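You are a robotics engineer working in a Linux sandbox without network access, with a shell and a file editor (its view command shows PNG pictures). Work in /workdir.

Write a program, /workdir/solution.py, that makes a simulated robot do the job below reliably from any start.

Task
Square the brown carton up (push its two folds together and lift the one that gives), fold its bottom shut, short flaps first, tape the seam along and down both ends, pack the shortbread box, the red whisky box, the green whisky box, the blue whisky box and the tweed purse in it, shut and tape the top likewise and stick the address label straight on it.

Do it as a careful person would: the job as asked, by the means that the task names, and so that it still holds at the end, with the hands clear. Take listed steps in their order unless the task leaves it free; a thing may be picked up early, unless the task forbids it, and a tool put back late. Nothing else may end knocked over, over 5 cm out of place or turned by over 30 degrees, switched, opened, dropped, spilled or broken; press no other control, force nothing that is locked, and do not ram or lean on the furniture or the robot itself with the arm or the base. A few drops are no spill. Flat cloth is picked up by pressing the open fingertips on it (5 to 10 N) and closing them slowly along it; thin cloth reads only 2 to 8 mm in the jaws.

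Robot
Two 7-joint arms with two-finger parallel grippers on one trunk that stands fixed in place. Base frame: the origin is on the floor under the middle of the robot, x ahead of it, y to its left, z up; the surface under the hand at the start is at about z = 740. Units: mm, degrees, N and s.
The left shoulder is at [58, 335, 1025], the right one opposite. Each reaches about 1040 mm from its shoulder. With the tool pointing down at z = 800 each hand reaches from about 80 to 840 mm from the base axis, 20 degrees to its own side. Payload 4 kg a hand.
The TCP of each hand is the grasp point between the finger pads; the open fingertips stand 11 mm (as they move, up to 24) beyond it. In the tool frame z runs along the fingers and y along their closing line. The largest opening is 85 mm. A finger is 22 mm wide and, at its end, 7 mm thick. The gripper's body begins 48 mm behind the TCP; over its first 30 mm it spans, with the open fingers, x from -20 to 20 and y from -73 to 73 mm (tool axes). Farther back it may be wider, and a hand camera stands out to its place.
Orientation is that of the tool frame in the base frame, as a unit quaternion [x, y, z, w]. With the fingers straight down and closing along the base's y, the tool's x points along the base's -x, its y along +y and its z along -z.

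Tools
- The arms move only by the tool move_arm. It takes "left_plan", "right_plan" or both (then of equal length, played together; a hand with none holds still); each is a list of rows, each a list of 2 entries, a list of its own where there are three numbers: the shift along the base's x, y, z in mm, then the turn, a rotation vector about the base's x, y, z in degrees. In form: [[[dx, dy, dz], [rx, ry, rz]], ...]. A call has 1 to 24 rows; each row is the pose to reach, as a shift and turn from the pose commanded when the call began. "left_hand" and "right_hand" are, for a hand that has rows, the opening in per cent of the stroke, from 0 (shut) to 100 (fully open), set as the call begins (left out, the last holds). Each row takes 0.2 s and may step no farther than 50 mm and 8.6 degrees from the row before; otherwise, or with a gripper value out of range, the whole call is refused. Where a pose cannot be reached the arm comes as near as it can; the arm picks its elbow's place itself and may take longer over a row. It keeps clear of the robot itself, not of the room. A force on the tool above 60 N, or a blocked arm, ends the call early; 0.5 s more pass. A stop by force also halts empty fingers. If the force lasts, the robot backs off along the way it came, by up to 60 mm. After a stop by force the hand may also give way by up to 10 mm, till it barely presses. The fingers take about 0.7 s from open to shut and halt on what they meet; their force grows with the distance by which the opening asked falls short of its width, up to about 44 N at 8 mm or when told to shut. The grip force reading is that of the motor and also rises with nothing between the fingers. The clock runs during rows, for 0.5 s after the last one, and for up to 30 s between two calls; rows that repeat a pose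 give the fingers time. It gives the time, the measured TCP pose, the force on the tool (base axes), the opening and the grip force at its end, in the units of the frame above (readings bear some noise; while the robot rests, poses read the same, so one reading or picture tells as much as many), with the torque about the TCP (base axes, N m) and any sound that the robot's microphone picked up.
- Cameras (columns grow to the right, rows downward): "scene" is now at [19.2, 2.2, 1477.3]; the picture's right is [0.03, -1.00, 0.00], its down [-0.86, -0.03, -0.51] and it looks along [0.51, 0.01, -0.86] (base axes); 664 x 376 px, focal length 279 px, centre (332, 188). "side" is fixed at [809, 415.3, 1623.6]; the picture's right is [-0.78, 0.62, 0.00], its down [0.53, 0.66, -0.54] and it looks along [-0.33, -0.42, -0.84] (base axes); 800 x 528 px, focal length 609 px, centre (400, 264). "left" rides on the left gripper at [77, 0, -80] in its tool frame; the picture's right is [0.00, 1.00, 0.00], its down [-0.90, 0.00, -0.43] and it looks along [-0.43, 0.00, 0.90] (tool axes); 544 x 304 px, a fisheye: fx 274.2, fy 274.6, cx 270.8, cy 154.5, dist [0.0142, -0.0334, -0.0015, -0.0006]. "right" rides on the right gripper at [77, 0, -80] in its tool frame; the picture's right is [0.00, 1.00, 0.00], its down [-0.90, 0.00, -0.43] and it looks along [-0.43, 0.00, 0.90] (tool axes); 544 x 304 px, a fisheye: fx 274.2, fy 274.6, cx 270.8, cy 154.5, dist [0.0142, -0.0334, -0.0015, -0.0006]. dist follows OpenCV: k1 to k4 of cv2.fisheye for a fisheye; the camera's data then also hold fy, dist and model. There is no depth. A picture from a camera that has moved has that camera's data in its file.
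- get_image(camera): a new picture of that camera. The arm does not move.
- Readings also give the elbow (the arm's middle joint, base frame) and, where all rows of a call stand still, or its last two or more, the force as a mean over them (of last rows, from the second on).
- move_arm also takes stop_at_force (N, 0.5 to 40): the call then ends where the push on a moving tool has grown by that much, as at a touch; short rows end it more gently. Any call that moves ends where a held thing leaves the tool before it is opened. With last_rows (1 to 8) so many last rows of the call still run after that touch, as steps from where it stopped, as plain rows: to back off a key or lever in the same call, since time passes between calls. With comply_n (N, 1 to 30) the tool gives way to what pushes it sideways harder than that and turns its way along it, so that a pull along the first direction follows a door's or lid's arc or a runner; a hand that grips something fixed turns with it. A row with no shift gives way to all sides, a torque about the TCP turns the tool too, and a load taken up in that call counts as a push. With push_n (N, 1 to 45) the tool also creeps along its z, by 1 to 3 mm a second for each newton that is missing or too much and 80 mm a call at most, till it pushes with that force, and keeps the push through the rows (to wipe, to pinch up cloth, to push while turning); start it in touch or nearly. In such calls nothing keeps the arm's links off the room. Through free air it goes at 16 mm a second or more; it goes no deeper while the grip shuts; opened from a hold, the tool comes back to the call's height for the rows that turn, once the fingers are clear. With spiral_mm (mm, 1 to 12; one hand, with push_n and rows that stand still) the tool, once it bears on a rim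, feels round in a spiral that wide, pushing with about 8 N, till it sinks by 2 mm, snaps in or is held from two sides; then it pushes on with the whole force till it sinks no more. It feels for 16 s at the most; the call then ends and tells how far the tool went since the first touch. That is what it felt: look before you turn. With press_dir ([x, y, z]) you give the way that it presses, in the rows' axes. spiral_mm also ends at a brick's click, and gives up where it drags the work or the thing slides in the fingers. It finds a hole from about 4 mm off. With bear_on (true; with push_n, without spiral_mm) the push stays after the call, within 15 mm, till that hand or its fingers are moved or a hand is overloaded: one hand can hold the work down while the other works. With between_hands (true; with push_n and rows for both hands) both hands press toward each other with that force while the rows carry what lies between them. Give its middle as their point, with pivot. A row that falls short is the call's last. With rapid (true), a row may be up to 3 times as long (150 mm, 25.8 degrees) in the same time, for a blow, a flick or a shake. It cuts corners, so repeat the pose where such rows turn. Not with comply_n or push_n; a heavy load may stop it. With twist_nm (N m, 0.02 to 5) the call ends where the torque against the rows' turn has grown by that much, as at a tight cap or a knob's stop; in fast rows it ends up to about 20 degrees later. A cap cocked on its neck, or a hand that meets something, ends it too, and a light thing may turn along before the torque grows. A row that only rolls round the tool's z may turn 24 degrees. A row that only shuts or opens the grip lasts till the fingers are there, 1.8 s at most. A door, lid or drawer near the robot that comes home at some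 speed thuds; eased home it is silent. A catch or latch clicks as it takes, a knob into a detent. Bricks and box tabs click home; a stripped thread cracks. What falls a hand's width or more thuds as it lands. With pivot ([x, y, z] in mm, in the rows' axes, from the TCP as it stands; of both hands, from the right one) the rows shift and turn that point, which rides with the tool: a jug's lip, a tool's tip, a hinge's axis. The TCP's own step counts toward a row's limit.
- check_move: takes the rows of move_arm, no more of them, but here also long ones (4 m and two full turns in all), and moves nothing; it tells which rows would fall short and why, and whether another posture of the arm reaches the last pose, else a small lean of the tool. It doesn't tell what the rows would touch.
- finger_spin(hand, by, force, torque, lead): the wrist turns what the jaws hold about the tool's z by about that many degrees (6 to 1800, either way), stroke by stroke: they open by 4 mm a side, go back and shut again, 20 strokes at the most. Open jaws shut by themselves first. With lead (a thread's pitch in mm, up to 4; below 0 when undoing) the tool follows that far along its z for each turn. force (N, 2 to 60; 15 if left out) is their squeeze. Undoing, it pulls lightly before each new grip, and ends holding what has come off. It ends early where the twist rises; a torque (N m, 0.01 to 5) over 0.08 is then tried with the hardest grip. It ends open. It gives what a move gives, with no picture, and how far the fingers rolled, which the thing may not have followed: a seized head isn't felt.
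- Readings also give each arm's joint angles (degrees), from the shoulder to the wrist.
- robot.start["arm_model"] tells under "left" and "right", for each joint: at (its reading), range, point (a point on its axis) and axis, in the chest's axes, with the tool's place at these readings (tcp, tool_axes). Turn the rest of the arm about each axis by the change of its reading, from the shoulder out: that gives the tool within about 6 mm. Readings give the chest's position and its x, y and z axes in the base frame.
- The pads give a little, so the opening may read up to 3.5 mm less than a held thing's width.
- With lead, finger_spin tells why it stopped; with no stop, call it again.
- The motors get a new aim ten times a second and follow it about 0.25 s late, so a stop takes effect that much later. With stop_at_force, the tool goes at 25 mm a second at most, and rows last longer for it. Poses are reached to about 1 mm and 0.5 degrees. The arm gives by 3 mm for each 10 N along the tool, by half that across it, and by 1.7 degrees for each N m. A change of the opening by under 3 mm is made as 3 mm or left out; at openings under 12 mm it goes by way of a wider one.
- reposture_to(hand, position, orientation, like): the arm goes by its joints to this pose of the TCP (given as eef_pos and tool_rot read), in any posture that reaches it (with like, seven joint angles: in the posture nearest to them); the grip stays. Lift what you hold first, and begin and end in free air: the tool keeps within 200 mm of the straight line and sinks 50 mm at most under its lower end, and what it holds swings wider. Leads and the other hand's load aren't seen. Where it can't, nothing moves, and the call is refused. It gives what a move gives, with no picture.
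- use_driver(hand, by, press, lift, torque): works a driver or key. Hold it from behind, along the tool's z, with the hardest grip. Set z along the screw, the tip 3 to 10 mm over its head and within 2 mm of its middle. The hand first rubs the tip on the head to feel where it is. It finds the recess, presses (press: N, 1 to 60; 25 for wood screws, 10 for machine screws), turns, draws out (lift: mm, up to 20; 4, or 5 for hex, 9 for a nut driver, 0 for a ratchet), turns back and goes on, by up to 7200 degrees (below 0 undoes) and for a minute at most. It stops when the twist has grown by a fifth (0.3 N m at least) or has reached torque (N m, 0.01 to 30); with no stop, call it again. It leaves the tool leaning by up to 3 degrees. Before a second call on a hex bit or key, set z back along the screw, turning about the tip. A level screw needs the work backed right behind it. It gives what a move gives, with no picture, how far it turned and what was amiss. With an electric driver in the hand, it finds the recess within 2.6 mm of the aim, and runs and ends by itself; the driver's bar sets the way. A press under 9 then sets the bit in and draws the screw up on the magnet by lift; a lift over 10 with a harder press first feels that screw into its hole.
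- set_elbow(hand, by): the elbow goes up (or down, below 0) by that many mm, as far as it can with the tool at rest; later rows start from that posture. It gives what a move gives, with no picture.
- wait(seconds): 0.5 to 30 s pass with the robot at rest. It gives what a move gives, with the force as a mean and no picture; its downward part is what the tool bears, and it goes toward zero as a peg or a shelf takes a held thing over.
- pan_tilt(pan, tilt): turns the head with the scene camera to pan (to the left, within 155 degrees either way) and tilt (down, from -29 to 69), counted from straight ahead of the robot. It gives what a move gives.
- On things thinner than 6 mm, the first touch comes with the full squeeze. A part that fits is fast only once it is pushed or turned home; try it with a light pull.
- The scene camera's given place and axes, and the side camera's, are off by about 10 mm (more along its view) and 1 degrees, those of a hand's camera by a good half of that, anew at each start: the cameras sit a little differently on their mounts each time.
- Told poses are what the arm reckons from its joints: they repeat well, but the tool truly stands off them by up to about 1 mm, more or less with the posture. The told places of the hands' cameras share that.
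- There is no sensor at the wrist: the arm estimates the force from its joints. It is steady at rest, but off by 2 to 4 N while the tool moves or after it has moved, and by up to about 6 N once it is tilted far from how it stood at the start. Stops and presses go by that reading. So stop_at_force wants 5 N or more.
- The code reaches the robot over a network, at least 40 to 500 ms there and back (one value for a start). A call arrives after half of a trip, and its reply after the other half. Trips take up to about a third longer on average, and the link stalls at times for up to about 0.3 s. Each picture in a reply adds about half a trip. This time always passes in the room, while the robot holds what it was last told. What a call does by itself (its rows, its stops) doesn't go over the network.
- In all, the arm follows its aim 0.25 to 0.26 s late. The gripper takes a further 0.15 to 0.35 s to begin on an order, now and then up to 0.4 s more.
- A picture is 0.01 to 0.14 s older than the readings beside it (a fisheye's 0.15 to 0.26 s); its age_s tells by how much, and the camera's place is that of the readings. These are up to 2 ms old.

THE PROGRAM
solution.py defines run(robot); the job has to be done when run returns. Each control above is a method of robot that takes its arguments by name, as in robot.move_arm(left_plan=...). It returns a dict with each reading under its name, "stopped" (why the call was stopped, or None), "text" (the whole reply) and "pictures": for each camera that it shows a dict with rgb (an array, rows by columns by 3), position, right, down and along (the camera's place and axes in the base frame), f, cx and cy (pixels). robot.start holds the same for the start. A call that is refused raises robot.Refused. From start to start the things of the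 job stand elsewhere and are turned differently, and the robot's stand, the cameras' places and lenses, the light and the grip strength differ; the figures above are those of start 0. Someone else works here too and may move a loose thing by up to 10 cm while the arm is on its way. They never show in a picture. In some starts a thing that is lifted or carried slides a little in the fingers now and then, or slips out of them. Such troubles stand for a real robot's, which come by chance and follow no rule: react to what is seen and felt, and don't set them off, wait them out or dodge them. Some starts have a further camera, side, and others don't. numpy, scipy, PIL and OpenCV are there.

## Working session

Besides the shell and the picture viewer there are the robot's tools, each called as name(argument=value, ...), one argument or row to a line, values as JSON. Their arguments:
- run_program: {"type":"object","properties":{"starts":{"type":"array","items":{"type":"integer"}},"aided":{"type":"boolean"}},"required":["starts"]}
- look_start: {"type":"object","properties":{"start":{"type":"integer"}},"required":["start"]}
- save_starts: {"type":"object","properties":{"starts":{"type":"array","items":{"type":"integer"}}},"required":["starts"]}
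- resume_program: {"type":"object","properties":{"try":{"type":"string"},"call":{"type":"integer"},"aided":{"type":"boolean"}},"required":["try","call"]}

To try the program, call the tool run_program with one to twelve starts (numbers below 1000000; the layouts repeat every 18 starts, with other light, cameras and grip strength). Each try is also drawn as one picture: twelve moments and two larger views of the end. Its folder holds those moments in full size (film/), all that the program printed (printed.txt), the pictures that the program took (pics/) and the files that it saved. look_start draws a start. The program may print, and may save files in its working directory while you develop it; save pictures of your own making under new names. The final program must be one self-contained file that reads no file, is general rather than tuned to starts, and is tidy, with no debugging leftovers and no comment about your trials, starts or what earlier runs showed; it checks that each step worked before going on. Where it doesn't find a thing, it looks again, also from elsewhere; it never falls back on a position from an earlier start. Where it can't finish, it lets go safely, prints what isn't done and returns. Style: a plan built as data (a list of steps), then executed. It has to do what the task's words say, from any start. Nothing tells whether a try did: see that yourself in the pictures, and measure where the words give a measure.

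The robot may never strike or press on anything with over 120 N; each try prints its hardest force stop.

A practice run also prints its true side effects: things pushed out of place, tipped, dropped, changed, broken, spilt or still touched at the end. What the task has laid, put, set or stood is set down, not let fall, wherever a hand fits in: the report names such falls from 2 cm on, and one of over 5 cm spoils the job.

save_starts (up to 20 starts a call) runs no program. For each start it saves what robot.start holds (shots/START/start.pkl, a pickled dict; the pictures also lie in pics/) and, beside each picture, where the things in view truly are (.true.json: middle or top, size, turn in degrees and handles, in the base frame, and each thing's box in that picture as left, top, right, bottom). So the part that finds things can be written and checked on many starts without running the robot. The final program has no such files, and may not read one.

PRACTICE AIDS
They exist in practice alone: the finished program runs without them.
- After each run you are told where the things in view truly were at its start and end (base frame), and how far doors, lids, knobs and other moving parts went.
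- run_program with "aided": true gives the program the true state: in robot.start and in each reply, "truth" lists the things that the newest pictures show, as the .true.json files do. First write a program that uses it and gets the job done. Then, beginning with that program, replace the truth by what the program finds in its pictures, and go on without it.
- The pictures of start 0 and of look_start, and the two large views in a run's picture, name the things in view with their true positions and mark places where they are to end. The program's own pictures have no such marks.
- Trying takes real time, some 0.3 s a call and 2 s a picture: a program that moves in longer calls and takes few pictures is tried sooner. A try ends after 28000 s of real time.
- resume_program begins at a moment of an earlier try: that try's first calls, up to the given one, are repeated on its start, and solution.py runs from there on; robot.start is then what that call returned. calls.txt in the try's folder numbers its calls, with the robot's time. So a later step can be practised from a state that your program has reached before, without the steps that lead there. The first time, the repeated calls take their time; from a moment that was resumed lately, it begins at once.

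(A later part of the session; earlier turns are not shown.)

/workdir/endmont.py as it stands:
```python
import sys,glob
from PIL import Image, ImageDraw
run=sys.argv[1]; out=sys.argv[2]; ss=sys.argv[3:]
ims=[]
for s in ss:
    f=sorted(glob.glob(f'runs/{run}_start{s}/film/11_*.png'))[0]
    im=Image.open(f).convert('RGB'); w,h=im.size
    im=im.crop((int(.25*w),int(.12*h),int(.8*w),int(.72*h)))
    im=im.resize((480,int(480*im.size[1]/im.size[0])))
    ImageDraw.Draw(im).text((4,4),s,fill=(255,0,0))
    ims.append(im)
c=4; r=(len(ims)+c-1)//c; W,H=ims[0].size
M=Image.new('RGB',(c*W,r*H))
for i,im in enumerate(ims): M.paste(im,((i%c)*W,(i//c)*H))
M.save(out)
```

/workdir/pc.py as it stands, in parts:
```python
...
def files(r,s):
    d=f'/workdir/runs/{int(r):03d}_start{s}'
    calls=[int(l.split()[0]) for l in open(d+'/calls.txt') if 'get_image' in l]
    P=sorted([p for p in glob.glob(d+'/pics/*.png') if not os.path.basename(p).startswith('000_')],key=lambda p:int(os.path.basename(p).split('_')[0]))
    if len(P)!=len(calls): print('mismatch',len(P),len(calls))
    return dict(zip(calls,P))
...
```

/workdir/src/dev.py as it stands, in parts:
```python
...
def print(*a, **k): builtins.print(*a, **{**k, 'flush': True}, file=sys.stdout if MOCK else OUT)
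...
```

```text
truly, at the start (base frame, mm): brown carton middle [483.0, -17.0, 742.0], turned -86.0 degrees; shortbread box middle [566.0, 215.0, 758.0], turned -105.0 degrees; brown carton inside top [439.0, -21.0, 818.0], turned -86.0 degrees; whisky box middle [333.0, 197.0, 758.0], turned 94.0 degrees; whisky box middle [403.0, 183.0, 758.0], turned -85.0 degrees; whisky box middle [678.0, 57.0, 758.0], turned -149.0 degrees; tweed purse middle [722.0, 212.0, 752.0], turned 54.0 degrees; address label middle [710.0, -386.0, 815.0], turned -101.0 degrees; brown carton back wall middle [495.0, -167.0, 751.0], turned to 178.0 degrees (shut 90.0, open 0.0); brown carton back top flap middle [583.0, -160.0, 751.0], turned to 0.0 degrees (shut 90.0, open 0.0); brown carton back bottom flap middle [406.0, -173.0, 751.0], turned to 0.0 degrees (shut 90.0, open 0.0); red tape gun middle [486.0, -361.0, 769.0], turned -9.0 degrees; brown carton front top flap middle [572.0, -10.0, 742.0], turned to 0.0 degrees (shut 90.0, open 0.0); brown carton front bottom flap middle [395.0, -24.0, 742.0], turned to 0.0 degrees (shut 90.0, open 0.0); brown carton left wall middle [481.0, 18.0, 748.0], turned to 2.0 degrees (shut 90.0, open 0.0); brown carton left top flap middle [565.0, 24.0, 748.0], turned to 0.0 degrees (shut 90.0, open 0.0)
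truly, at the end (base frame, mm): brown carton middle [567.0, 192.0, 792.0], turned -45.0 degrees; shortbread box middle [459.0, 193.0, 765.0], turned -136.0 degrees; brown carton inside top [512.0, 138.0, 748.0], turned -45.0 degrees; whisky box middle [504.0, 147.0, 761.0], turned 44.0 degrees; whisky box middle [543.0, 109.0, 765.0], turned -135.0 degrees; whisky box middle [489.0, 161.0, 799.0], turned -136.0 degrees; tweed purse middle [533.0, 113.0, 795.0], turned 45.0 degrees; address label middle [491.0, 112.0, 845.0], turned 44.0 degrees; oak stave middle [458.0, -487.0, 815.0], turned -4.0 degrees; oak stave middle [455.0, -524.0, 815.0], turned -4.0 degrees; oak stave middle [453.0, -561.0, 815.0], turned -4.0 degrees; yellow connector middle [348.0, 350.0, 748.0], turned 176.0 degrees; oak stave middle [522.0, -491.0, 815.0], turned -4.0 degrees; white connector middle [395.0, 347.0, 748.0], turned 176.0 degrees; brown carton left top flap middle [463.0, 190.0, 839.0], turned to 89.8 degrees (shut 90.0, open 0.0); oak stave middle [519.0, -528.0, 815.0], turned -4.0 degrees
truly, parts that move: brown carton back wall turns from 90 (shut) to 0 (open) degrees: 178 at the start, 45.1 to 178 on the way, 92.4 at the end; brown carton back top flap turns from 90 (shut) to 0 (open) degrees: 0 at the start, -55.4 to 90.3 on the way, 90.1 at the end; brown carton back bottom flap turns from 90 (shut) to 0 (open) degrees: 0 at the start, 0 to 90.3 on the way, 90 at the end; brown carton front top flap turns from 90 (shut) to 0 (open) degrees: 0 at the start, -58.3 to 90.3 on the way, 90.1 at the end; brown carton front bottom flap turns from 90 (shut) to 0 (open) degrees: 0 at the start, 0 to 90.3 on the way, 90 at the end; brown carton left wall turns from 90 (shut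) to 0 (open) degrees: 2 at the start, 2 to 96.8 on the way, 87.6 at the end; brown carton left top flap turns from 90 (shut) to 0 (open) degrees: 0 at the start, 0 to 95.8 on the way, 89.8 at the end; brown carton left bottom flap turns from 90 (shut) to 0 (open) degrees: 0 at the start, 0 to 146.9 on the way, 89.7 at the end
The parcel is packed, taped and labelled.

start 127: the program ran to its end; ended at 1372 s after 738 calls; force stops 0; side effects: none; picture: runs/089_start127/film.png
truly, at the start (base frame, mm): brown carton middle [442.0, 50.0, 742.0], turned -95.0 degrees; shortbread box middle [674.0, 105.0, 758.0], turned 13.0 degrees; brown carton inside top [397.0, 54.0, 818.0], turned -95.0 degrees; whisky box middle [348.0, 270.0, 758.0], turned -96.0 degrees; whisky box middle [417.0, 263.0, 758.0], turned -94.0 degrees; whisky box middle [487.0, 257.0, 758.0], turned -97.0 degrees; tweed purse middle [627.0, 5.0, 752.0], turned -96.0 degrees; address label middle [657.0, -332.0, 815.0], turned -95.0 degrees; brown carton back wall middle [428.0, -99.0, 751.0], turned to 178.0 degrees (shut 90.0, open 0.0); brown carton back top flap middle [516.0, -108.0, 751.0], turned to 0.0 degrees (shut 90.0, open 0.0); brown carton right wall middle [424.0, -134.0, 744.0], turned to 2.0 degrees (shut 90.0, open 0.0); red connector middle [446.0, 400.0, 748.0], turned 175.0 degrees; blue connector middle [496.0, 396.0, 748.0], turned 175.0 degrees; brown carton back bottom flap middle [339.0, -91.0, 751.0], turned to 0.0 degrees (shut 90.0, open 0.0); white connector middle [396.0, 405.0, 748.0], turned 175.0 degrees; brown carton right bottom flap middle [340.0, -126.0, 744.0], turned to -0.0 degrees (shut 90.0, open 0.0)
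truly, at the end (base frame, mm): shortbread box middle [463.0, 248.0, 765.0], turned -136.0 degrees; brown carton inside top [516.0, 193.0, 748.0], turned -46.0 degrees; whisky box middle [508.0, 202.0, 761.0], turned -136.0 degrees; whisky box middle [545.0, 163.0, 765.0], turned -136.0 degrees; whisky box middle [493.0, 217.0, 799.0], turned -136.0 degrees; tweed purse middle [536.0, 167.0, 795.0], turned -136.0 degrees; address label middle [493.0, 167.0, 845.0], turned 44.0 degrees; oak stave middle [433.0, -431.0, 815.0], turned -5.0 degrees; oak stave middle [429.0, -468.0, 815.0], turned -5.0 degrees; oak stave middle [426.0, -504.0, 815.0], turned -5.0 degrees; oak stave middle [422.0, -541.0, 815.0], turned -5.0 degrees; oak stave middle [496.0, -437.0, 815.0], turned -5.0 degrees; brown carton left top flap middle [468.0, 245.0, 839.0], turned to 89.8 degrees (shut 90.0, open 0.0); oak stave middle [493.0, -474.0, 815.0], turned -5.0 degrees; oak stave middle [489.0, -510.0, 815.0], turned -5.0 degrees; yellow connector middle [348.0, 409.0, 748.0], turned 175.0 degrees
truly, parts that move: brown carton back wall turns from 90 (shut) to 0 (open) degrees: 178 at the start, 45.1 to 178 on the way, 92.5 at the end; brown carton back top flap turns from 90 (shut) to 0 (open) degrees: 0 at the start, -60.4 to 90.3 on the way, 90.1 at the end; brown carton right wall turns from 90 (shut) to 0 (open) degrees: 2 at the start, 2 to 134.9 on the way, 87.5 at the end; brown carton back bottom flap turns from 90 (shut) to 0 (open) degrees: 0 at the start, 0 to 90.3 on the way, 90 at the end; brown carton right bottom flap turns from 90 (shut) to 0 (open) degrees: -0 at the start, -0 to 149.5 on the way, 89.7 at the end; brown carton front bottom flap turns from 90 (shut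) to 0 (open) degrees: 0 at the start, 0 to 90.3 on the way, 90 at the end; brown carton left wall turns from 90 (shut) to 0 (open) degrees: 2 at the start, 2 to 96.7 on the way, 87.5 at the end; brown carton left bottom flap turns from 90 (shut) to 0 (open) degrees: 0 at the start, 0 to 149 on the way, 89.7 at the end
The parcel is packed, taped and labelled.

start 128: the program ran to its end; ended at 1534 s after 864 calls; force stops 0; side effects: none; picture: runs/089_start128/film.png
truly, at the start (base frame, mm): brown carton middle [503.0, 200.0, 742.0], turned -87.0 degrees; shortbread box middle [741.0, 212.0, 758.0], turned 91.0 degrees; brown carton inside top [458.0, 198.0, 818.0], turned -87.0 degrees; whisky box middle [379.0, 404.0, 758.0], turned -88.0 degrees; whisky box middle [448.0, 408.0, 758.0], turned -86.0 degrees; whisky box middle [706.0, 312.0, 758.0], turned 17.0 degrees; tweed purse middle [761.0, 431.0, 752.0], turned -17.0 degrees; address label middle [770.0, -147.0, 815.0], turned -87.0 degrees; blue connector middle [507.0, 550.0, 748.0], turned -177.0 degrees; red connector middle [457.0, 547.0, 748.0], turned -177.0 degrees; white connector middle [407.0, 545.0, 748.0], turned -177.0 degrees; brown carton back bottom flap middle [421.0, 46.0, 751.0], turned to 0.0 degrees (shut 90.0, open 0.0); yellow connector middle [359.0, 543.0, 748.0], turned -177.0 degrees; brown carton right bottom flap middle [427.0, 11.0, 744.0], turned to -0.0 degrees (shut 90.0, open 0.0); brown carton back wall middle [510.0, 51.0, 751.0], turned to 178.0 degrees (shut 90.0, open 0.0); brown carton right wall middle [512.0, 15.0, 744.0], turned to 2.0 degrees (shut 90.0, open 0.0)
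truly, at the end (base frame, mm): shortbread box middle [433.0, 390.0, 765.0], turned 45.0 degrees; brown carton inside top [488.0, 337.0, 748.0], turned -46.0 degrees; whisky box middle [479.0, 345.0, 761.0], turned -136.0 degrees; whisky box middle [517.0, 306.0, 765.0], turned -136.0 degrees; whisky box middle [465.0, 358.0, 799.0], turned 45.0 degrees; tweed purse middle [513.0, 315.0, 795.0], turned -135.0 degrees; address label middle [466.0, 311.0, 845.0], turned 44.0 degrees; brown carton left top flap middle [439.0, 389.0, 839.0], turned to 89.8 degrees (shut 90.0, open 0.0); brown carton back top flap middle [465.0, 306.0, 843.0], turned to 90.1 degrees (shut 90.0, open 0.0); brown carton left wall middle [412.0, 415.0, 792.0], turned to 87.5 degrees (shut 90.0, open 0.0); brown carton front top flap middle [515.0, 364.0, 843.0], turned to 90.1 degrees (shut 90.0, open 0.0); brown carton back wall middle [437.0, 279.0, 792.0], turned to 92.5 degrees (shut 90.0, open 0.0); brown carton right top flap middle [541.0, 282.0, 839.0], turned to 89.8 degrees (shut 90.0, open 0.0); brown carton left bottom flap middle [439.0, 389.0, 745.0], turned to 89.7 degrees (shut 90.0, open 0.0); cask lid middle [453.0, -465.0, 757.0], turned 93.0 degrees; oak stave middle [568.0, -388.0, 815.0], turned 3.0 degrees
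truly, parts that move: brown carton back bottom flap turns from 90 (shut) to 0 (open) degrees: 0 at the start, 0 to 90.3 on the way, 90 at the end; brown carton right bottom flap turns from 90 (shut) to 0 (open) degrees: -0 at the start, -0 to 146.3 on the way, 89.7 at the end; brown carton back wall turns from 90 (shut) to 0 (open) degrees: 178 at the start, 45 to 178 on the way, 92.5 at the end; brown carton right wall turns from 90 (shut) to 0 (open) degrees: 2 at the start, 2 to 135 on the way, 87.5 at the end; brown carton front bottom flap turns from 90 (shut) to 0 (open) degrees: 0 at the start, 0 to 90.3 on the way, 90 at the end; brown carton left bottom flap turns from 90 (shut) to 0 (open) degrees: 0 at the start, 0 to 148.4 on the way, 89.7 at the end; brown carton left top flap turns from 90 (shut) to 0 (open) degrees: 0 at the start, 0 to 90 on the way, 89.8 at the end; brown carton left wall turns from 90 (shut) to 0 (open) degrees: 2 at the start, 2 to 96.9 on the way, 87.5 at the end
tape the bottom: stopped (right hand): the held thing left the tool; the commanded pose is now the measured one
tape the bottom: stopped in row 13 (right hand): the arm was blocked; the commanded pose is now the measured one
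The parcel is packed, taped and labelled.

start 131: the program ran to its end; ended at 1333 s after 772 calls; force stops 0; side effects: none; picture: runs/089_start131/film.png
truly, at the start (base frame, mm): brown carton middle [451.0, 76.0, 742.0], turned -94.0 degrees; shortbread box middle [559.0, 239.0, 758.0], turned -25.0 degrees; brown carton inside top [407.0, 79.0, 818.0], turned -94.0 degrees; whisky box middle [352.0, 294.0, 758.0], turned -94.0 degrees; whisky box middle [422.0, 289.0, 758.0], turned -92.0 degrees; whisky box middle [638.0, 70.0, 758.0], turned -131.0 degrees; tweed purse middle [674.0, 221.0, 752.0], turned -114.0 degrees; address label middle [675.0, -301.0, 815.0], turned -94.0 degrees; brown carton back wall middle [441.0, -74.0, 751.0], turned to 178.0 degrees (shut 90.0, open 0.0); brown carton back top flap middle [529.0, -80.0, 751.0], turned to 0.0 degrees (shut 90.0, open 0.0); brown carton right wall middle [438.0, -109.0, 744.0], turned to 2.0 degrees (shut 90.0, open 0.0); red connector middle [448.0, 426.0, 748.0], turned 176.0 degrees; blue connector middle [498.0, 423.0, 748.0], turned 176.0 degrees; white connector middle [398.0, 430.0, 748.0], turned 176.0 degrees; brown carton back bottom flap middle [352.0, -67.0, 751.0], turned to 0.0 degrees (shut 90.0, open 0.0); brown carton right bottom flap middle [354.0, -103.0, 744.0], turned to -0.0 degrees (shut 90.0, open 0.0)
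truly, at the end (base frame, mm): shortbread box middle [455.0, 285.0, 765.0], turned -134.0 degrees; brown carton inside top [511.0, 232.0, 748.0], turned -45.0 degrees; whisky box middle [500.0, 240.0, 761.0], turned -135.0 degrees; whisky box middle [539.0, 201.0, 765.0], turned -135.0 degrees; whisky box middle [487.0, 254.0, 799.0], turned -134.0 degrees; tweed purse middle [534.0, 209.0, 795.0], turned -135.0 degrees; address label middle [489.0, 206.0, 845.0], turned 44.0 degrees; oak stave middle [453.0, -405.0, 815.0], turned -4.0 degrees; oak stave middle [451.0, -442.0, 815.0], turned -4.0 degrees; brown carton left top flap middle [462.0, 283.0, 839.0], turned to 89.8 degrees (shut 90.0, open 0.0); oak stave middle [448.0, -479.0, 815.0], turned -4.0 degrees; oak stave middle [446.0, -516.0, 815.0], turned -4.0 degrees; brown carton left wall middle [434.0, 309.0, 792.0], turned to 87.6 degrees (shut 90.0, open 0.0); oak stave middle [517.0, -409.0, 815.0], turned -4.0 degrees; oak stave middle [443.0, -552.0, 815.0], turned -4.0 degrees; oak stave middle [515.0, -446.0, 815.0], turned -4.0 degrees
truly, parts that move: brown carton back wall turns from 90 (shut) to 0 (open) degrees: 178 at the start, 45.2 to 178 on the way, 92.4 at the end; brown carton back top flap turns from 90 (shut) to 0 (open) degrees: 0 at the start, -62.2 to 90.3 on the way, 90.1 at the end; brown carton right wall turns from 90 (shut) to 0 (open) degrees: 2 at the start, 2 to 134.8 on the way, 87.6 at the end; brown carton back bottom flap turns from 90 (shut) to 0 (open) degrees: 0 at the start, 0 to 90.3 on the way, 90 at the end; brown carton right bottom flap turns from 90 (shut) to 0 (open) degrees: -0 at the start, -0 to 148.8 on the way, 89.7 at the end; brown carton front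 bottom flap turns from 90 (shut) to 0 (open) degrees: 0 at the start, -0.2 to 90.3 on the way, 90 at the end; brown carton left bottom flap turns from 90 (shut) to 0 (open) degrees: 0 at the start, 0 to 149 on the way, 89.7 at the end; brown carton left wall turns from 90 (shut) to 0 (open) degrees: 2 at the start, 2 to 96.8 on the way, 87.6 at the end
The parcel is packed, taped and labelled.

start 132: the program ran to its end; ended at 1246 s after 741 calls; force stops 0; side effects: none; picture: runs/089_start132/film.png
truly, at the start (base frame, mm): brown carton middle [448.0, 8.0, 742.0], turned -90.0 degrees; shortbread box middle [636.0, 251.0, 758.0], turned 98.0 degrees; brown carton inside top [404.0, 8.0, 818.0], turned -90.0 degrees; whisky box middle [360.0, 249.0, 758.0], turned 66.0 degrees; whisky box middle [452.0, 199.0, 758.0], turned -78.0 degrees; whisky box middle [534.0, 253.0, 758.0], turned -87.0 degrees; tweed purse middle [789.0, 277.0, 752.0], turned 38.0 degrees; address label middle [749.0, -342.0, 815.0], turned -99.0 degrees; brown carton back wall middle [447.0, -142.0, 751.0], turned to 178.0 degrees (shut 90.0, open 0.0); red connector middle [469.0, 361.0, 748.0], turned -180.0 degrees; blue connector middle [519.0, 361.0, 748.0], turned -180.0 degrees; white connector middle [419.0, 361.0, 748.0], turned -180.0 degrees; brown carton back top flap middle [536.0, -143.0, 751.0], turned to 0.0 degrees (shut 90.0, open 0.0); brown carton back bottom flap middle [359.0, -142.0, 751.0], turned to 0.0 degrees (shut 90.0, open 0.0); brown carton right wall middle [447.0, -178.0, 744.0], turned to 2.0 degrees (shut 90.0, open 0.0); yellow connector middle [371.0, 361.0, 748.0], turned -180.0 degrees
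truly, at the end (base frame, mm): brown carton middle [554.0, 218.0, 792.0], turned -45.0 degrees; shortbread box middle [446.0, 221.0, 765.0], turned 44.0 degrees; brown carton inside top [500.0, 164.0, 748.0], turned -45.0 degrees; whisky box middle [489.0, 174.0, 761.0], turned 45.0 degrees; whisky box middle [529.0, 136.0, 765.0], turned -135.0 degrees; whisky box middle [476.0, 189.0, 799.0], turned -136.0 degrees; tweed purse middle [519.0, 140.0, 795.0], turned 46.0 degrees; address label middle [479.0, 138.0, 845.0], turned 44.0 degrees; brown carton left top flap middle [448.0, 216.0, 839.0], turned to 89.8 degrees (shut 90.0, open 0.0); yellow connector middle [371.0, 361.0, 748.0], turned -180.0 degrees; brown carton left wall middle [421.0, 243.0, 792.0], turned to 89.5 degrees (shut 90.0, open 0.0); oak stave middle [534.0, -468.0, 815.0], turned 0.0 degrees; white connector middle [419.0, 361.0, 748.0], turned -180.0 degrees; oak stave middle [534.0, -505.0, 815.0], turned 0.0 degrees; small hoop middle [417.0, -503.0, 747.0], turned 90.0 degrees; red connector middle [469.0, 361.0, 748.0], turned -180.0 degrees
truly, parts that move: brown carton back wall turns from 90 (shut) to 0 (open) degrees: 178 at the start, 45 to 178 on the way, 90.5 at the end; brown carton back top flap turns from 90 (shut) to 0 (open) degrees: 0 at the start, -60.6 to 90.3 on the way, 90.2 at the end; brown carton back bottom flap turns from 90 (shut) to 0 (open) degrees: 0 at the start, 0 to 90.3 on the way, 90 at the end; brown carton right wall turns from 90 (shut) to 0 (open) degrees: 2 at the start, 2 to 135 on the way, 89.5 at the end; brown carton left wall turns from 90 (shut) to 0 (open) degrees: 2 at the start, 2 to 96.6 on the way, 89.5 at the end; brown carton right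 bottom flap turns from 90 (shut) to 0 (open) degrees: -0 at the start, -0 to 149.2 on the way, 89.7 at the end; brown carton front bottom flap turns from 90 (shut) to 0 (open) degrees: 0 at the start, -2.6 to 90.3 on the way, 90 at the end; brown carton left bottom flap turns from 90 (shut) to 0 (open) degrees: 0 at the start, 0 to 148.8 on the way, 89.7 at the end
The parcel is packed, taped and labelled.

start 136: the program ran to its end; ended at 1574 s after 978 calls; force stops 0; side effects: none; picture: runs/089_start136/film.png
truly, at the start (base frame, mm): brown carton middle [389.0, 147.0, 742.0], turned -91.0 degrees; shortbread box middle [490.0, 382.0, 758.0], turned 77.0 degrees; brown carton inside top [344.0, 148.0, 818.0], turned -91.0 degrees; whisky box middle [327.0, 381.0, 758.0], turned -165.0 degrees; whisky box middle [626.0, 224.0, 758.0], turned 68.0 degrees; whisky box middle [419.0, 356.0, 758.0], turned -93.0 degrees; tweed purse middle [648.0, 407.0, 752.0], turned 45.0 degrees; address label middle [631.0, -218.0, 815.0], turned -91.0 degrees; brown carton back wall middle [385.0, -3.0, 751.0], turned to 178.0 degrees (shut 90.0, open 0.0); brown carton back bottom flap middle [297.0, -1.0, 751.0], turned to 0.0 degrees (shut 90.0, open 0.0); brown carton back top flap middle [474.0, -5.0, 751.0], turned to 0.0 degrees (shut 90.0, open 0.0); blue connector middle [417.0, 496.0, 748.0], turned 179.0 degrees; red connector middle [367.0, 497.0, 748.0], turned 179.0 degrees; brown carton left wall middle [389.0, 182.0, 748.0], turned to 2.0 degrees (shut 90.0, open 0.0); brown carton front bottom flap middle [300.0, 149.0, 742.0], turned to 0.0 degrees (shut 90.0, open 0.0); white connector middle [317.0, 498.0, 748.0], turned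 179.0 degrees
truly, at the end (base frame, mm): brown carton middle [508.0, 339.0, 792.0], turned -47.0 degrees; shortbread box middle [399.0, 340.0, 765.0], turned 44.0 degrees; brown carton inside top [452.0, 286.0, 748.0], turned -47.0 degrees; whisky box middle [443.0, 294.0, 762.0], turned 43.0 degrees; whisky box middle [480.0, 255.0, 765.0], turned 43.0 degrees; whisky box middle [430.0, 308.0, 799.0], turned -136.0 degrees; tweed purse middle [476.0, 263.0, 795.0], turned 47.0 degrees; address label middle [643.0, -218.0, 833.0], turned -91.0 degrees; brown carton left top flap middle [404.0, 338.0, 839.0], turned to 89.9 degrees (shut 90.0, open 0.0); oak stave middle [413.0, -407.0, 815.0], turned -1.0 degrees; oak stave middle [414.0, -370.0, 815.0], turned -1.0 degrees; oak stave middle [412.0, -444.0, 815.0], turned -1.0 degrees; oak stave middle [415.0, -333.0, 815.0], turned -1.0 degrees; oak stave middle [412.0, -481.0, 815.0], turned -1.0 degrees; brown carton left wall middle [377.0, 365.0, 792.0], turned to 87.6 degrees (shut 90.0, open 0.0); brown carton front top flap middle [480.0, 312.0, 843.0], turned to 90.2 degrees (shut 90.0, open 0.0)
truly, parts that move: brown carton back wall turns from 90 (shut) to 0 (open) degrees: 178 at the start, 45 to 178 on the way, 92.4 at the end; brown carton back bottom flap turns from 90 (shut) to 0 (open) degrees: 0 at the start, -0.9 to 90.3 on the way, 90 at the end; brown carton back top flap turns from 90 (shut) to 0 (open) degrees: 0 at the start, -47.9 to 90.3 on the way, 90.2 at the end; brown carton left wall turns from 90 (shut) to 0 (open) degrees: 2 at the start, 2 to 96.1 on the way, 87.6 at the end; brown carton front bottom flap turns from 90 (shut) to 0 (open) degrees: 0 at the start, -0.5 to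 90.3 on the way, 90 at the end; brown carton front top flap turns from 90 (shut) to 0 (open) degrees: 0 at the start, -64.2 to 90.3 on the way, 90.2 at the end; brown carton left bottom flap turns from 90 (shut) to 0 (open) degrees: 0 at the start, 0 to 149.2 on the way, 89.7 at the end; brown carton left top flap turns from 90 (shut) to 0 (open) degrees: 0 at the start, 0 to 90 on the way, 89.9 at the end
put the gun away: stopped in row 12 (right hand): the held thing left the tool; the commanded pose is now the measured one
stick the label on: the label is not to be seen
stick the label on: the label is not to be seen
stick the label on: the label is not to be seen
stick the label on: the label is not to be seen
stick the label on: the label is not to be seen
stick the label on: the label is not to be seen
stick the label on: the label is not to be seen
Not done: stick the label on; put the gun back; check the label
```

```bash
cd /workdir && python endmont.py 89 v/e.png 119 120 121 122 123 124 126 127 128 131 132 136; python - <<'P'
import re
for s in (136,):
    L=[l.split() for l in open(f'runs/089_start{s}/calls.txt') if l[0].isdigit()]
    t=''.join({'reposture_to':'r','move_arm':'m','get_image':'i','pan_tilt':'p','wait':'w'}[l[3]] for l in L)
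    for k in range(650,len(t),50): print(k+1,t[k:k+50])
P
sed -n 742,903p solution.py
```

```text
651 imrrriiimmmmrmmmmmiiiiiimiiirrrrrriiiimrrrrriiimmm
701 mmmmmiiirrrpipiiipipiiirirpipiiirirpipiiirimmiiirp
751 ipiiipipiiirirpipiiirirpipiiirimmiiirpipiiipipiiir
801 irpipiiirirpipiiirimmiiirpipiiipipiiirirpipiiirirp
851 ipiiirimmiiirpipiiipipiiirirpipiiirirpipiiirimmiii
901 rpipiiipipiiirirpipiiirirpipiiirimmiiirpipiiipipii
951 irirpipiiirirpipiiirimmmmr
    def __init__(self, robot):
        super().__init__(robot)
        self.mounts = {c: np.eye(4) for c in CAMERAS}  # how each camera sits off its told place
        self.gains = {c: np.ones(3) for c in CAMERAS}
        self.room = flat_pose(200, 0, 0)  # the middle of the table's front edge; till it is seen, as near as may be
        self.flat = self.carton = self.gun = self.label = self.in_hand = None
        self.gun_home = self.gun_spot = None  # where the gun lay at first, and where it is to be put down
        self.gun_fell = False
        self.label_spot = None  # where the label has been stuck on
        self.things = {}
        self.flaps = np.zeros((2, 2))  # of the bottom and the top, the angles of the short and the long flaps
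        self.corner = 90
        self.carton_rests = []  # the ways in which the carton may stand, while that is in doubt
        self.missed = False  # whether the last look with the hands poised found nothing

    def view(self, camera, loaded=True):
        balls = []
        for h in HANDS:
            extra = [vec(*[(0, side * (self.width(h) / 2 + out), z, radius) for side in (1, -1)
                           for out, z, radius in ((5, 10, 19), (8, -12, 21), (22, -36, 25))])] + self.load[h] * loaded
            arm = np.c_[arm_balls(h, self.joints(h), extra)]
            balls += [arm[22:]] if h == camera else [arm[:10], arm[12:]]
        picture = self.robot.get_image(camera=camera)["pictures"][camera]
        return View(camera, picture, np.vstack(balls), self.mounts[camera], self.gains[camera])

    def look(self, loaded=True):
        return [self.view(camera, loaded) for camera in CAMERAS]

    def look_round(self, *pans):
        views = []
        for pan in (*pans, 0):
            self.robot.pan_tilt(pan=pan, tilt=58)
            views.append(self.view("scene"))
        return views

    def look_from(self, target, *choices):
        """A view down on a target, by the hand and from the height, direction and slant that suit the arms best."""
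        def paths(hand, height, yaw, slant=0.4):
            ahead = turn(Z, yaw * SIDE[hand]) @ X
            return {hand: [viewpoint(target + (Z - slant * ahead) * height, target, -ahead)]}

        (hand, path), = paths(*self.easiest(paths, *choices)).items()
        self.park(HANDS[hand == "left"])
        self.travel(hand, *path)
        return self.view(hand)

    def upper_flaps(self):
        """The angles of the short and the long flaps at the end that is up."""
        return self.flaps[int(self.carton[2, 2] > 0)]

    def top(self):
        """The middle of the upper face as it is with the flaps shut; x runs along the seam."""
        return flat_pose(*self.carton[:2, 3], wrap(yaw_of(self.carton), 180), self.carton[2, 3] + HALF[2] + CARD)

    def carton_at(self, place, skew=0, *bends):
        flaps, corner = self.flaps[:, [1, 0, 1, 0]], self.corner + skew
        flaps[int(place[2, 2] > -0.5), :len(bends)] += bends
        lean = (corner - 90) * abs(place[2, 0])  # if it stands on a short wall, that one is level
        return carton_shape(place @ pose(rot=turn(Z, lean)), flaps, corner)

    def others(self, name):
        """The blocks of everything that may hide this thing."""
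        shapes = {n: box_shape(n, place) for n, place in self.things.items()}
        if self.carton is not None:
            shapes["carton"] = self.carton_at(self.carton)
        if self.gun is not None and self.in_hand is None:
            shapes["tape gun"] = {None: gun_blocks(self.gun)}
        if self.label is not None:
            shapes["label"] = label_shape(self.label)
        return [b for n, shape in shapes.items() if n != name for b in blocks_of(shape)]

    def locate(self, name, views, shape_at, guesses, spread=(), step=12):
        """The best fit of a shape from any of the guesses: its place and further parameters, or None."""
        best, least = None, 0.55
        for guess in guesses:
            if least > 0.8 and norm((guess - best[0])[:3, 3]) + norm(difference(guess, best[0])[1]) < 15:
                break
            values, share, doubt = fit(views, lambda v: shape_at(moved(guess, v), *v[3:]), (20, 20, 10, *spread),
                                       self.others(name), step=step)
            if share > least and doubt[:3].max() < 5:
                best, least = (moved(guess, values), values[3:]), share + 0.05
        return best

    def anywhere(self, views, shape_at, rest, period=360, count=4):
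        """Likely places of a thing that rests like this on the free part of the table."""
        return search(views, shape_at, self.room @ pose(280 * X) @ rest, (288, 480), range(0, period, 12), 12, count)

    def find(self, name, shape_at, old, within, spread=(), rests=()):
        """Looks for a thing near its old place, and then from elsewhere and everywhere.

        With within, the hands are poised for it and stay so; the thing may then have moved by that much."""
        views = self.look()
        for attempt in range(4):
            guesses = [old] + search(views, shape_at, old, (120, 120), range(-48, 49, 12), count=4)
            if attempt > 1 or rests:
                for rest in rests or [pose(Z * (old[2, 3] - TABLE), old[:3, :3])]:
                    guesses += self.anywhere([views[attempt > 0], views[-1]], shape_at, rest)
            found = self.locate(name, views, shape_at, guesses, spread)
            if within:
                self.missed = not found and not self.missed
                found = found or (old, np.zeros(len(spread)))
                if self.missed or sum(norm(d) for d in difference(old, found[0])) > within:
                    old[:] = found[0]
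                    raise Moved(f"the {name} has moved")
            if found:
                return found
            free = [h for h in HANDS if not self.load[h]]
            self.park(*free)
            views = self.look_round(20 * (-1) ** attempt) + [self.view(h) for h in HANDS]
            if attempt:
                views.append(self.look_from(old[:3, 3], free, (260 + 40 * attempt, 190), (0, -45, 45), (0.4, 1)))
        raise Unseen(f"the {name} is not to be seen")

    def find_flat(self, within=None):
        self.flat = self.find("flat carton", flat_shape, self.flat, within)[0]

    def find_gun(self, within=None):
        try:
            self.gun = self.find("tape gun", gun_shape, self.gun, within, rests=GUN_RESTS * self.gun_fell)[0]
        except Unseen:
            gun, lean = self.find("tape gun", lambda *v: gun_shape(propped(*v)), self.gun, None, (8, 8), GUN_LEANS)
            self.gun = propped(gun, *lean)
        self.gun_fell = False

    def find_label(self, within=None):
        self.label = self.find("label", label_shape, self.label, within)[0]

    def find_thing(self, name, within=None):
        self.things[name] = self.find(name, lambda place: box_shape(name, place), self.things[name], within)[0]

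    def find_carton(self, within=None):
        self.carton, values = self.find("carton", self.carton_at, self.carton, within, (2, 10, 10, 10, 10),
                                        self.carton_rests)
        self.corner, self.carton_rests = self.corner + values[0], []

    def find_held_gun(self):
        def grip(v):
            return pose((v[1], 0, v[2])) @ self.in_hand @ pose(rot=turn(Y, v[0]))

        views, tool, fits = self.look(loaded=False), self.tool("right"), []
        for guess in vec(*[(0, -slide, 0) for slide in range(0, 90, 21)], (-12, -6, 0), (-25, -10, 0), (-45, -15, 0)):
            values, share, doubt = fit(views, lambda v: gun_shape(tool @ inv(grip(guess + v))), (8, 5, 2),
                                       self.others("tape gun"), step=6)
            fits.append((share - 0.04 * guess.any(), grip(guess + values)))
            if share > 0.7:
                break
        self.in_hand = max(fits, key=lambda f: f[0])[1]
        self.load["right"] = [gun_balls(self.in_hand)]

    def find_held_label(self):
        def grip(v):
            return pose((-48, 22, 0)) @ inv(moved(pose((-48, 22, 0)), v)) @ self.label_grip

        def shape_of(v):
            return label_shape(self.tool("right") @ inv(grip(v)) @ pose(rot=turn(X, v[3])), 26 + v[4])

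        values, share, _ = fit(self.look(loaded=False)[:2], shape_of, (4, 4, 8, 4, 8), [], step=6)
        if share < 0.45:
            self.load["right"] = []
            raise Trouble("the label is not in the hand")
        self.label_grip = grip(values)
Traceback (most recent call last):
  File "/workdir/endmont.py", line 6, in <module>
    f=sorted(glob.glob(f'runs/{run}_start{s}/film/11_*.png'))[0]
      ~~~~~~~~~~~~~~~~~~~~~~~~~~~~~~~~~~~~~~~~~~~~~~~~~~~~~~~^^^
IndexError: list index out of range
```

View /workdir/v/e.png

```text
The path /workdir/v/e.png does not exist. Please provide a valid path.
```

```bash
cd /workdir && python endmont.py 089 v/e.png 119 120 121 122 123 124 126 127 128 131 132 136; python - <<'P'
for s in (136,):
    L=[l.split() for l in open(f'runs/089_start{s}/calls.txt') if l[0].isdigit()]
    t=''.join({'reposture_to':'r','move_arm':'m','get_image':'i','pan_tilt':'p','wait':'w'}[l[3]] for l in L)
    for k in list(range(200,350,50))+[550,600]: print(k+1,t[k:k+50])
P
python pc.py v/a.png 2 1 89.136.718,728,736,744
```

```text
201 imwmiiiiiiiiimrriiimmmmiiirrriiimrrrriiimmiiiiiimm
251 mmmmmmmmmmmmmmmmmmmmmmmmmmrmmmmmiiiiiimiiirrrrrrii
301 iimrrrriiimmmmmmmmiiiiiimrrrriiimmmmmmmmiiiiiimrrr
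551 mmmmmmmiiiiiimrrriiimmmmiiirriiimrriiimmiiiiiimmmm
601 mmmmmmmmmmmmmmmmmmmmmmmrmmmiiirmrriiimmmmmmmmmmriiTraceback (most recent call last):
  File "/workdir/pc.py", line 15, in <module>
    im=cv2.imread(F[int(c)])
                  ~^^^^^^^^
KeyError: 718
```

View /workdir/v/e.png

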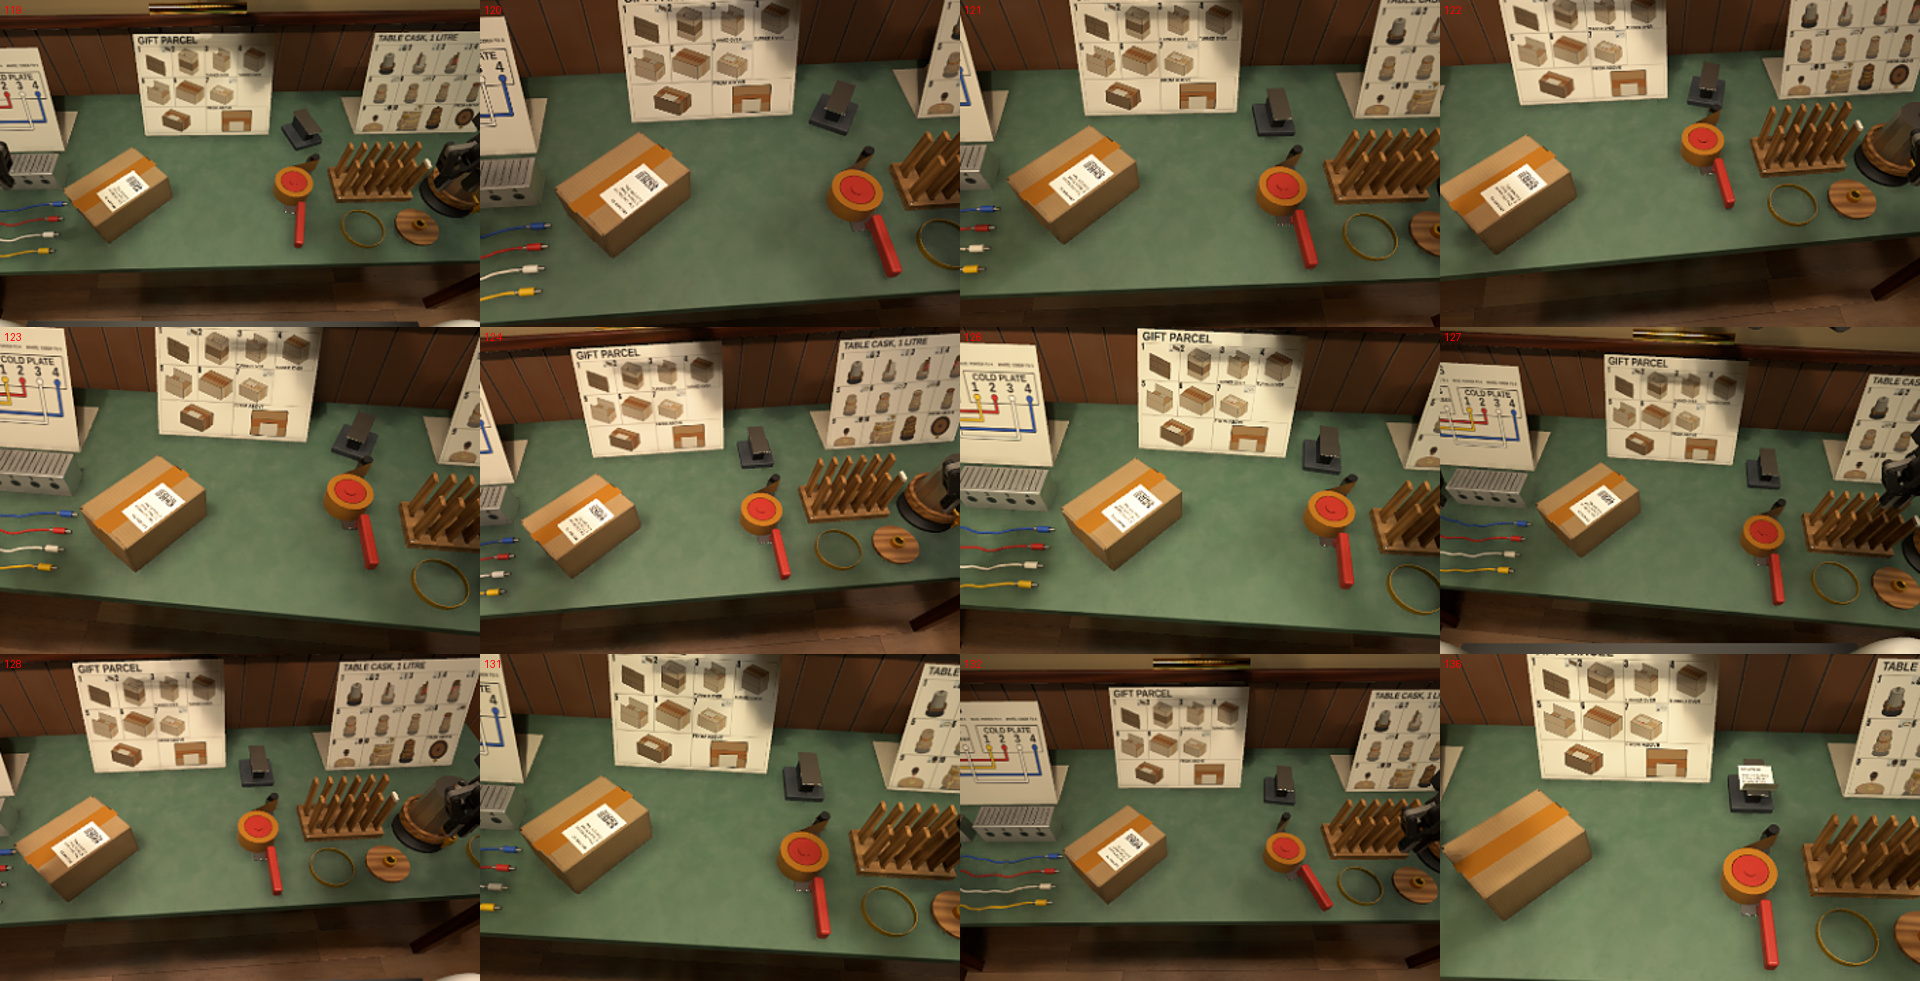

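View /workdir/v/a.png

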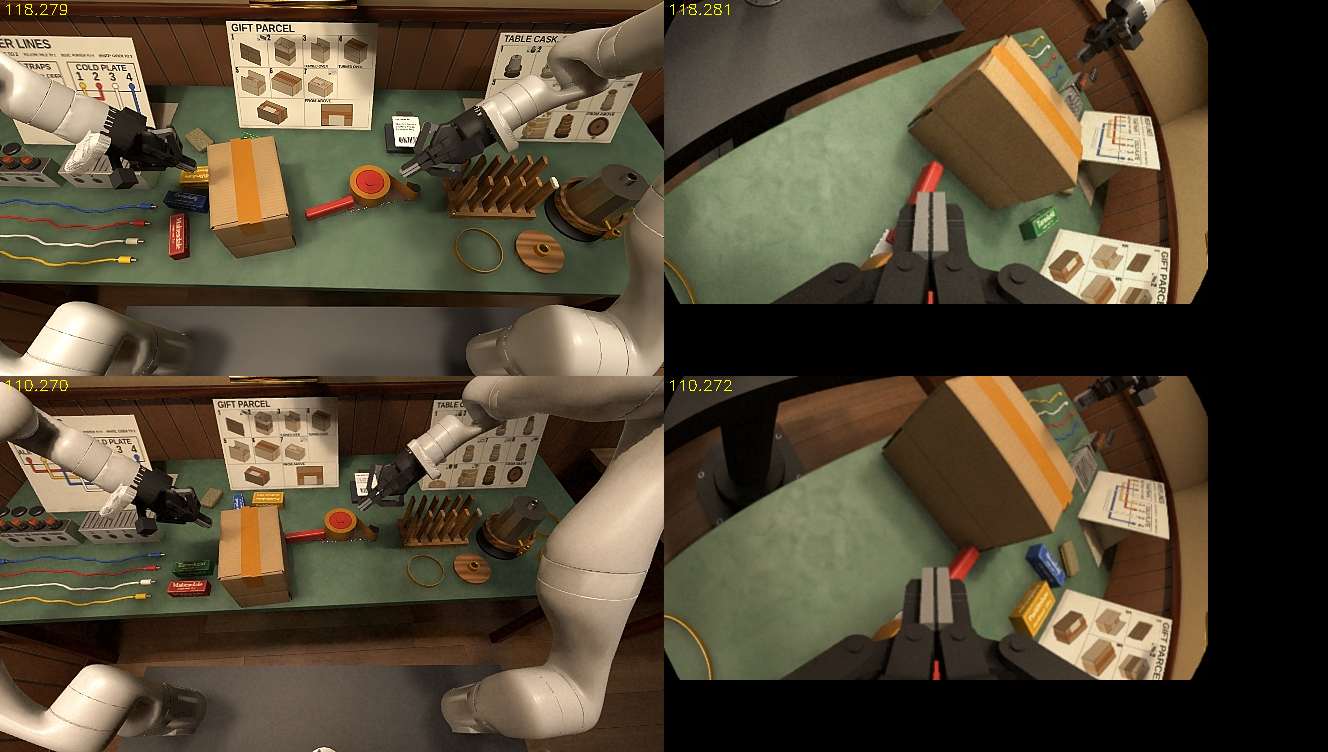

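```bash
cd /workdir && python - <<'P'
from pc import files
F=files(89,136)
print({k:v.split('/')[-1][4:-4] for k,v in F.items() if 555<k<745 and 'scene' in v}.keys())
print([(k,v.split('/')[-1][4:-4]) for k,v in F.items() if 722<k<745 and 'scene' not in v])
P
python pc.py v/a.png 5 2 crop=330,80,510,260 89.136.568,575,581,587,594,628,635,650,657,670 2>&1 | tail -1
```

```text
dict_keys([558, 561, 568, 575, 580, 586, 591, 594, 628, 635, 649, 656, 669, 672, 676, 686, 695, 706, 713, 715, 719, 721, 728, 730, 737, 739])
[(723, 'right'), (725, 'right'), (731, 'left'), (732, 'right'), (734, 'left'), (740, 'left'), (741, 'right'), (743, 'left')]
```

```bash
cd /workdir && python pc.py v/a.png 5 1.5 crop=300,60,520,290 89.136.561,575,580,591,628,635,649,656,669,713; python pc.py v/b.png 2 1 89.136.725,630
```

```text
(no output)
```

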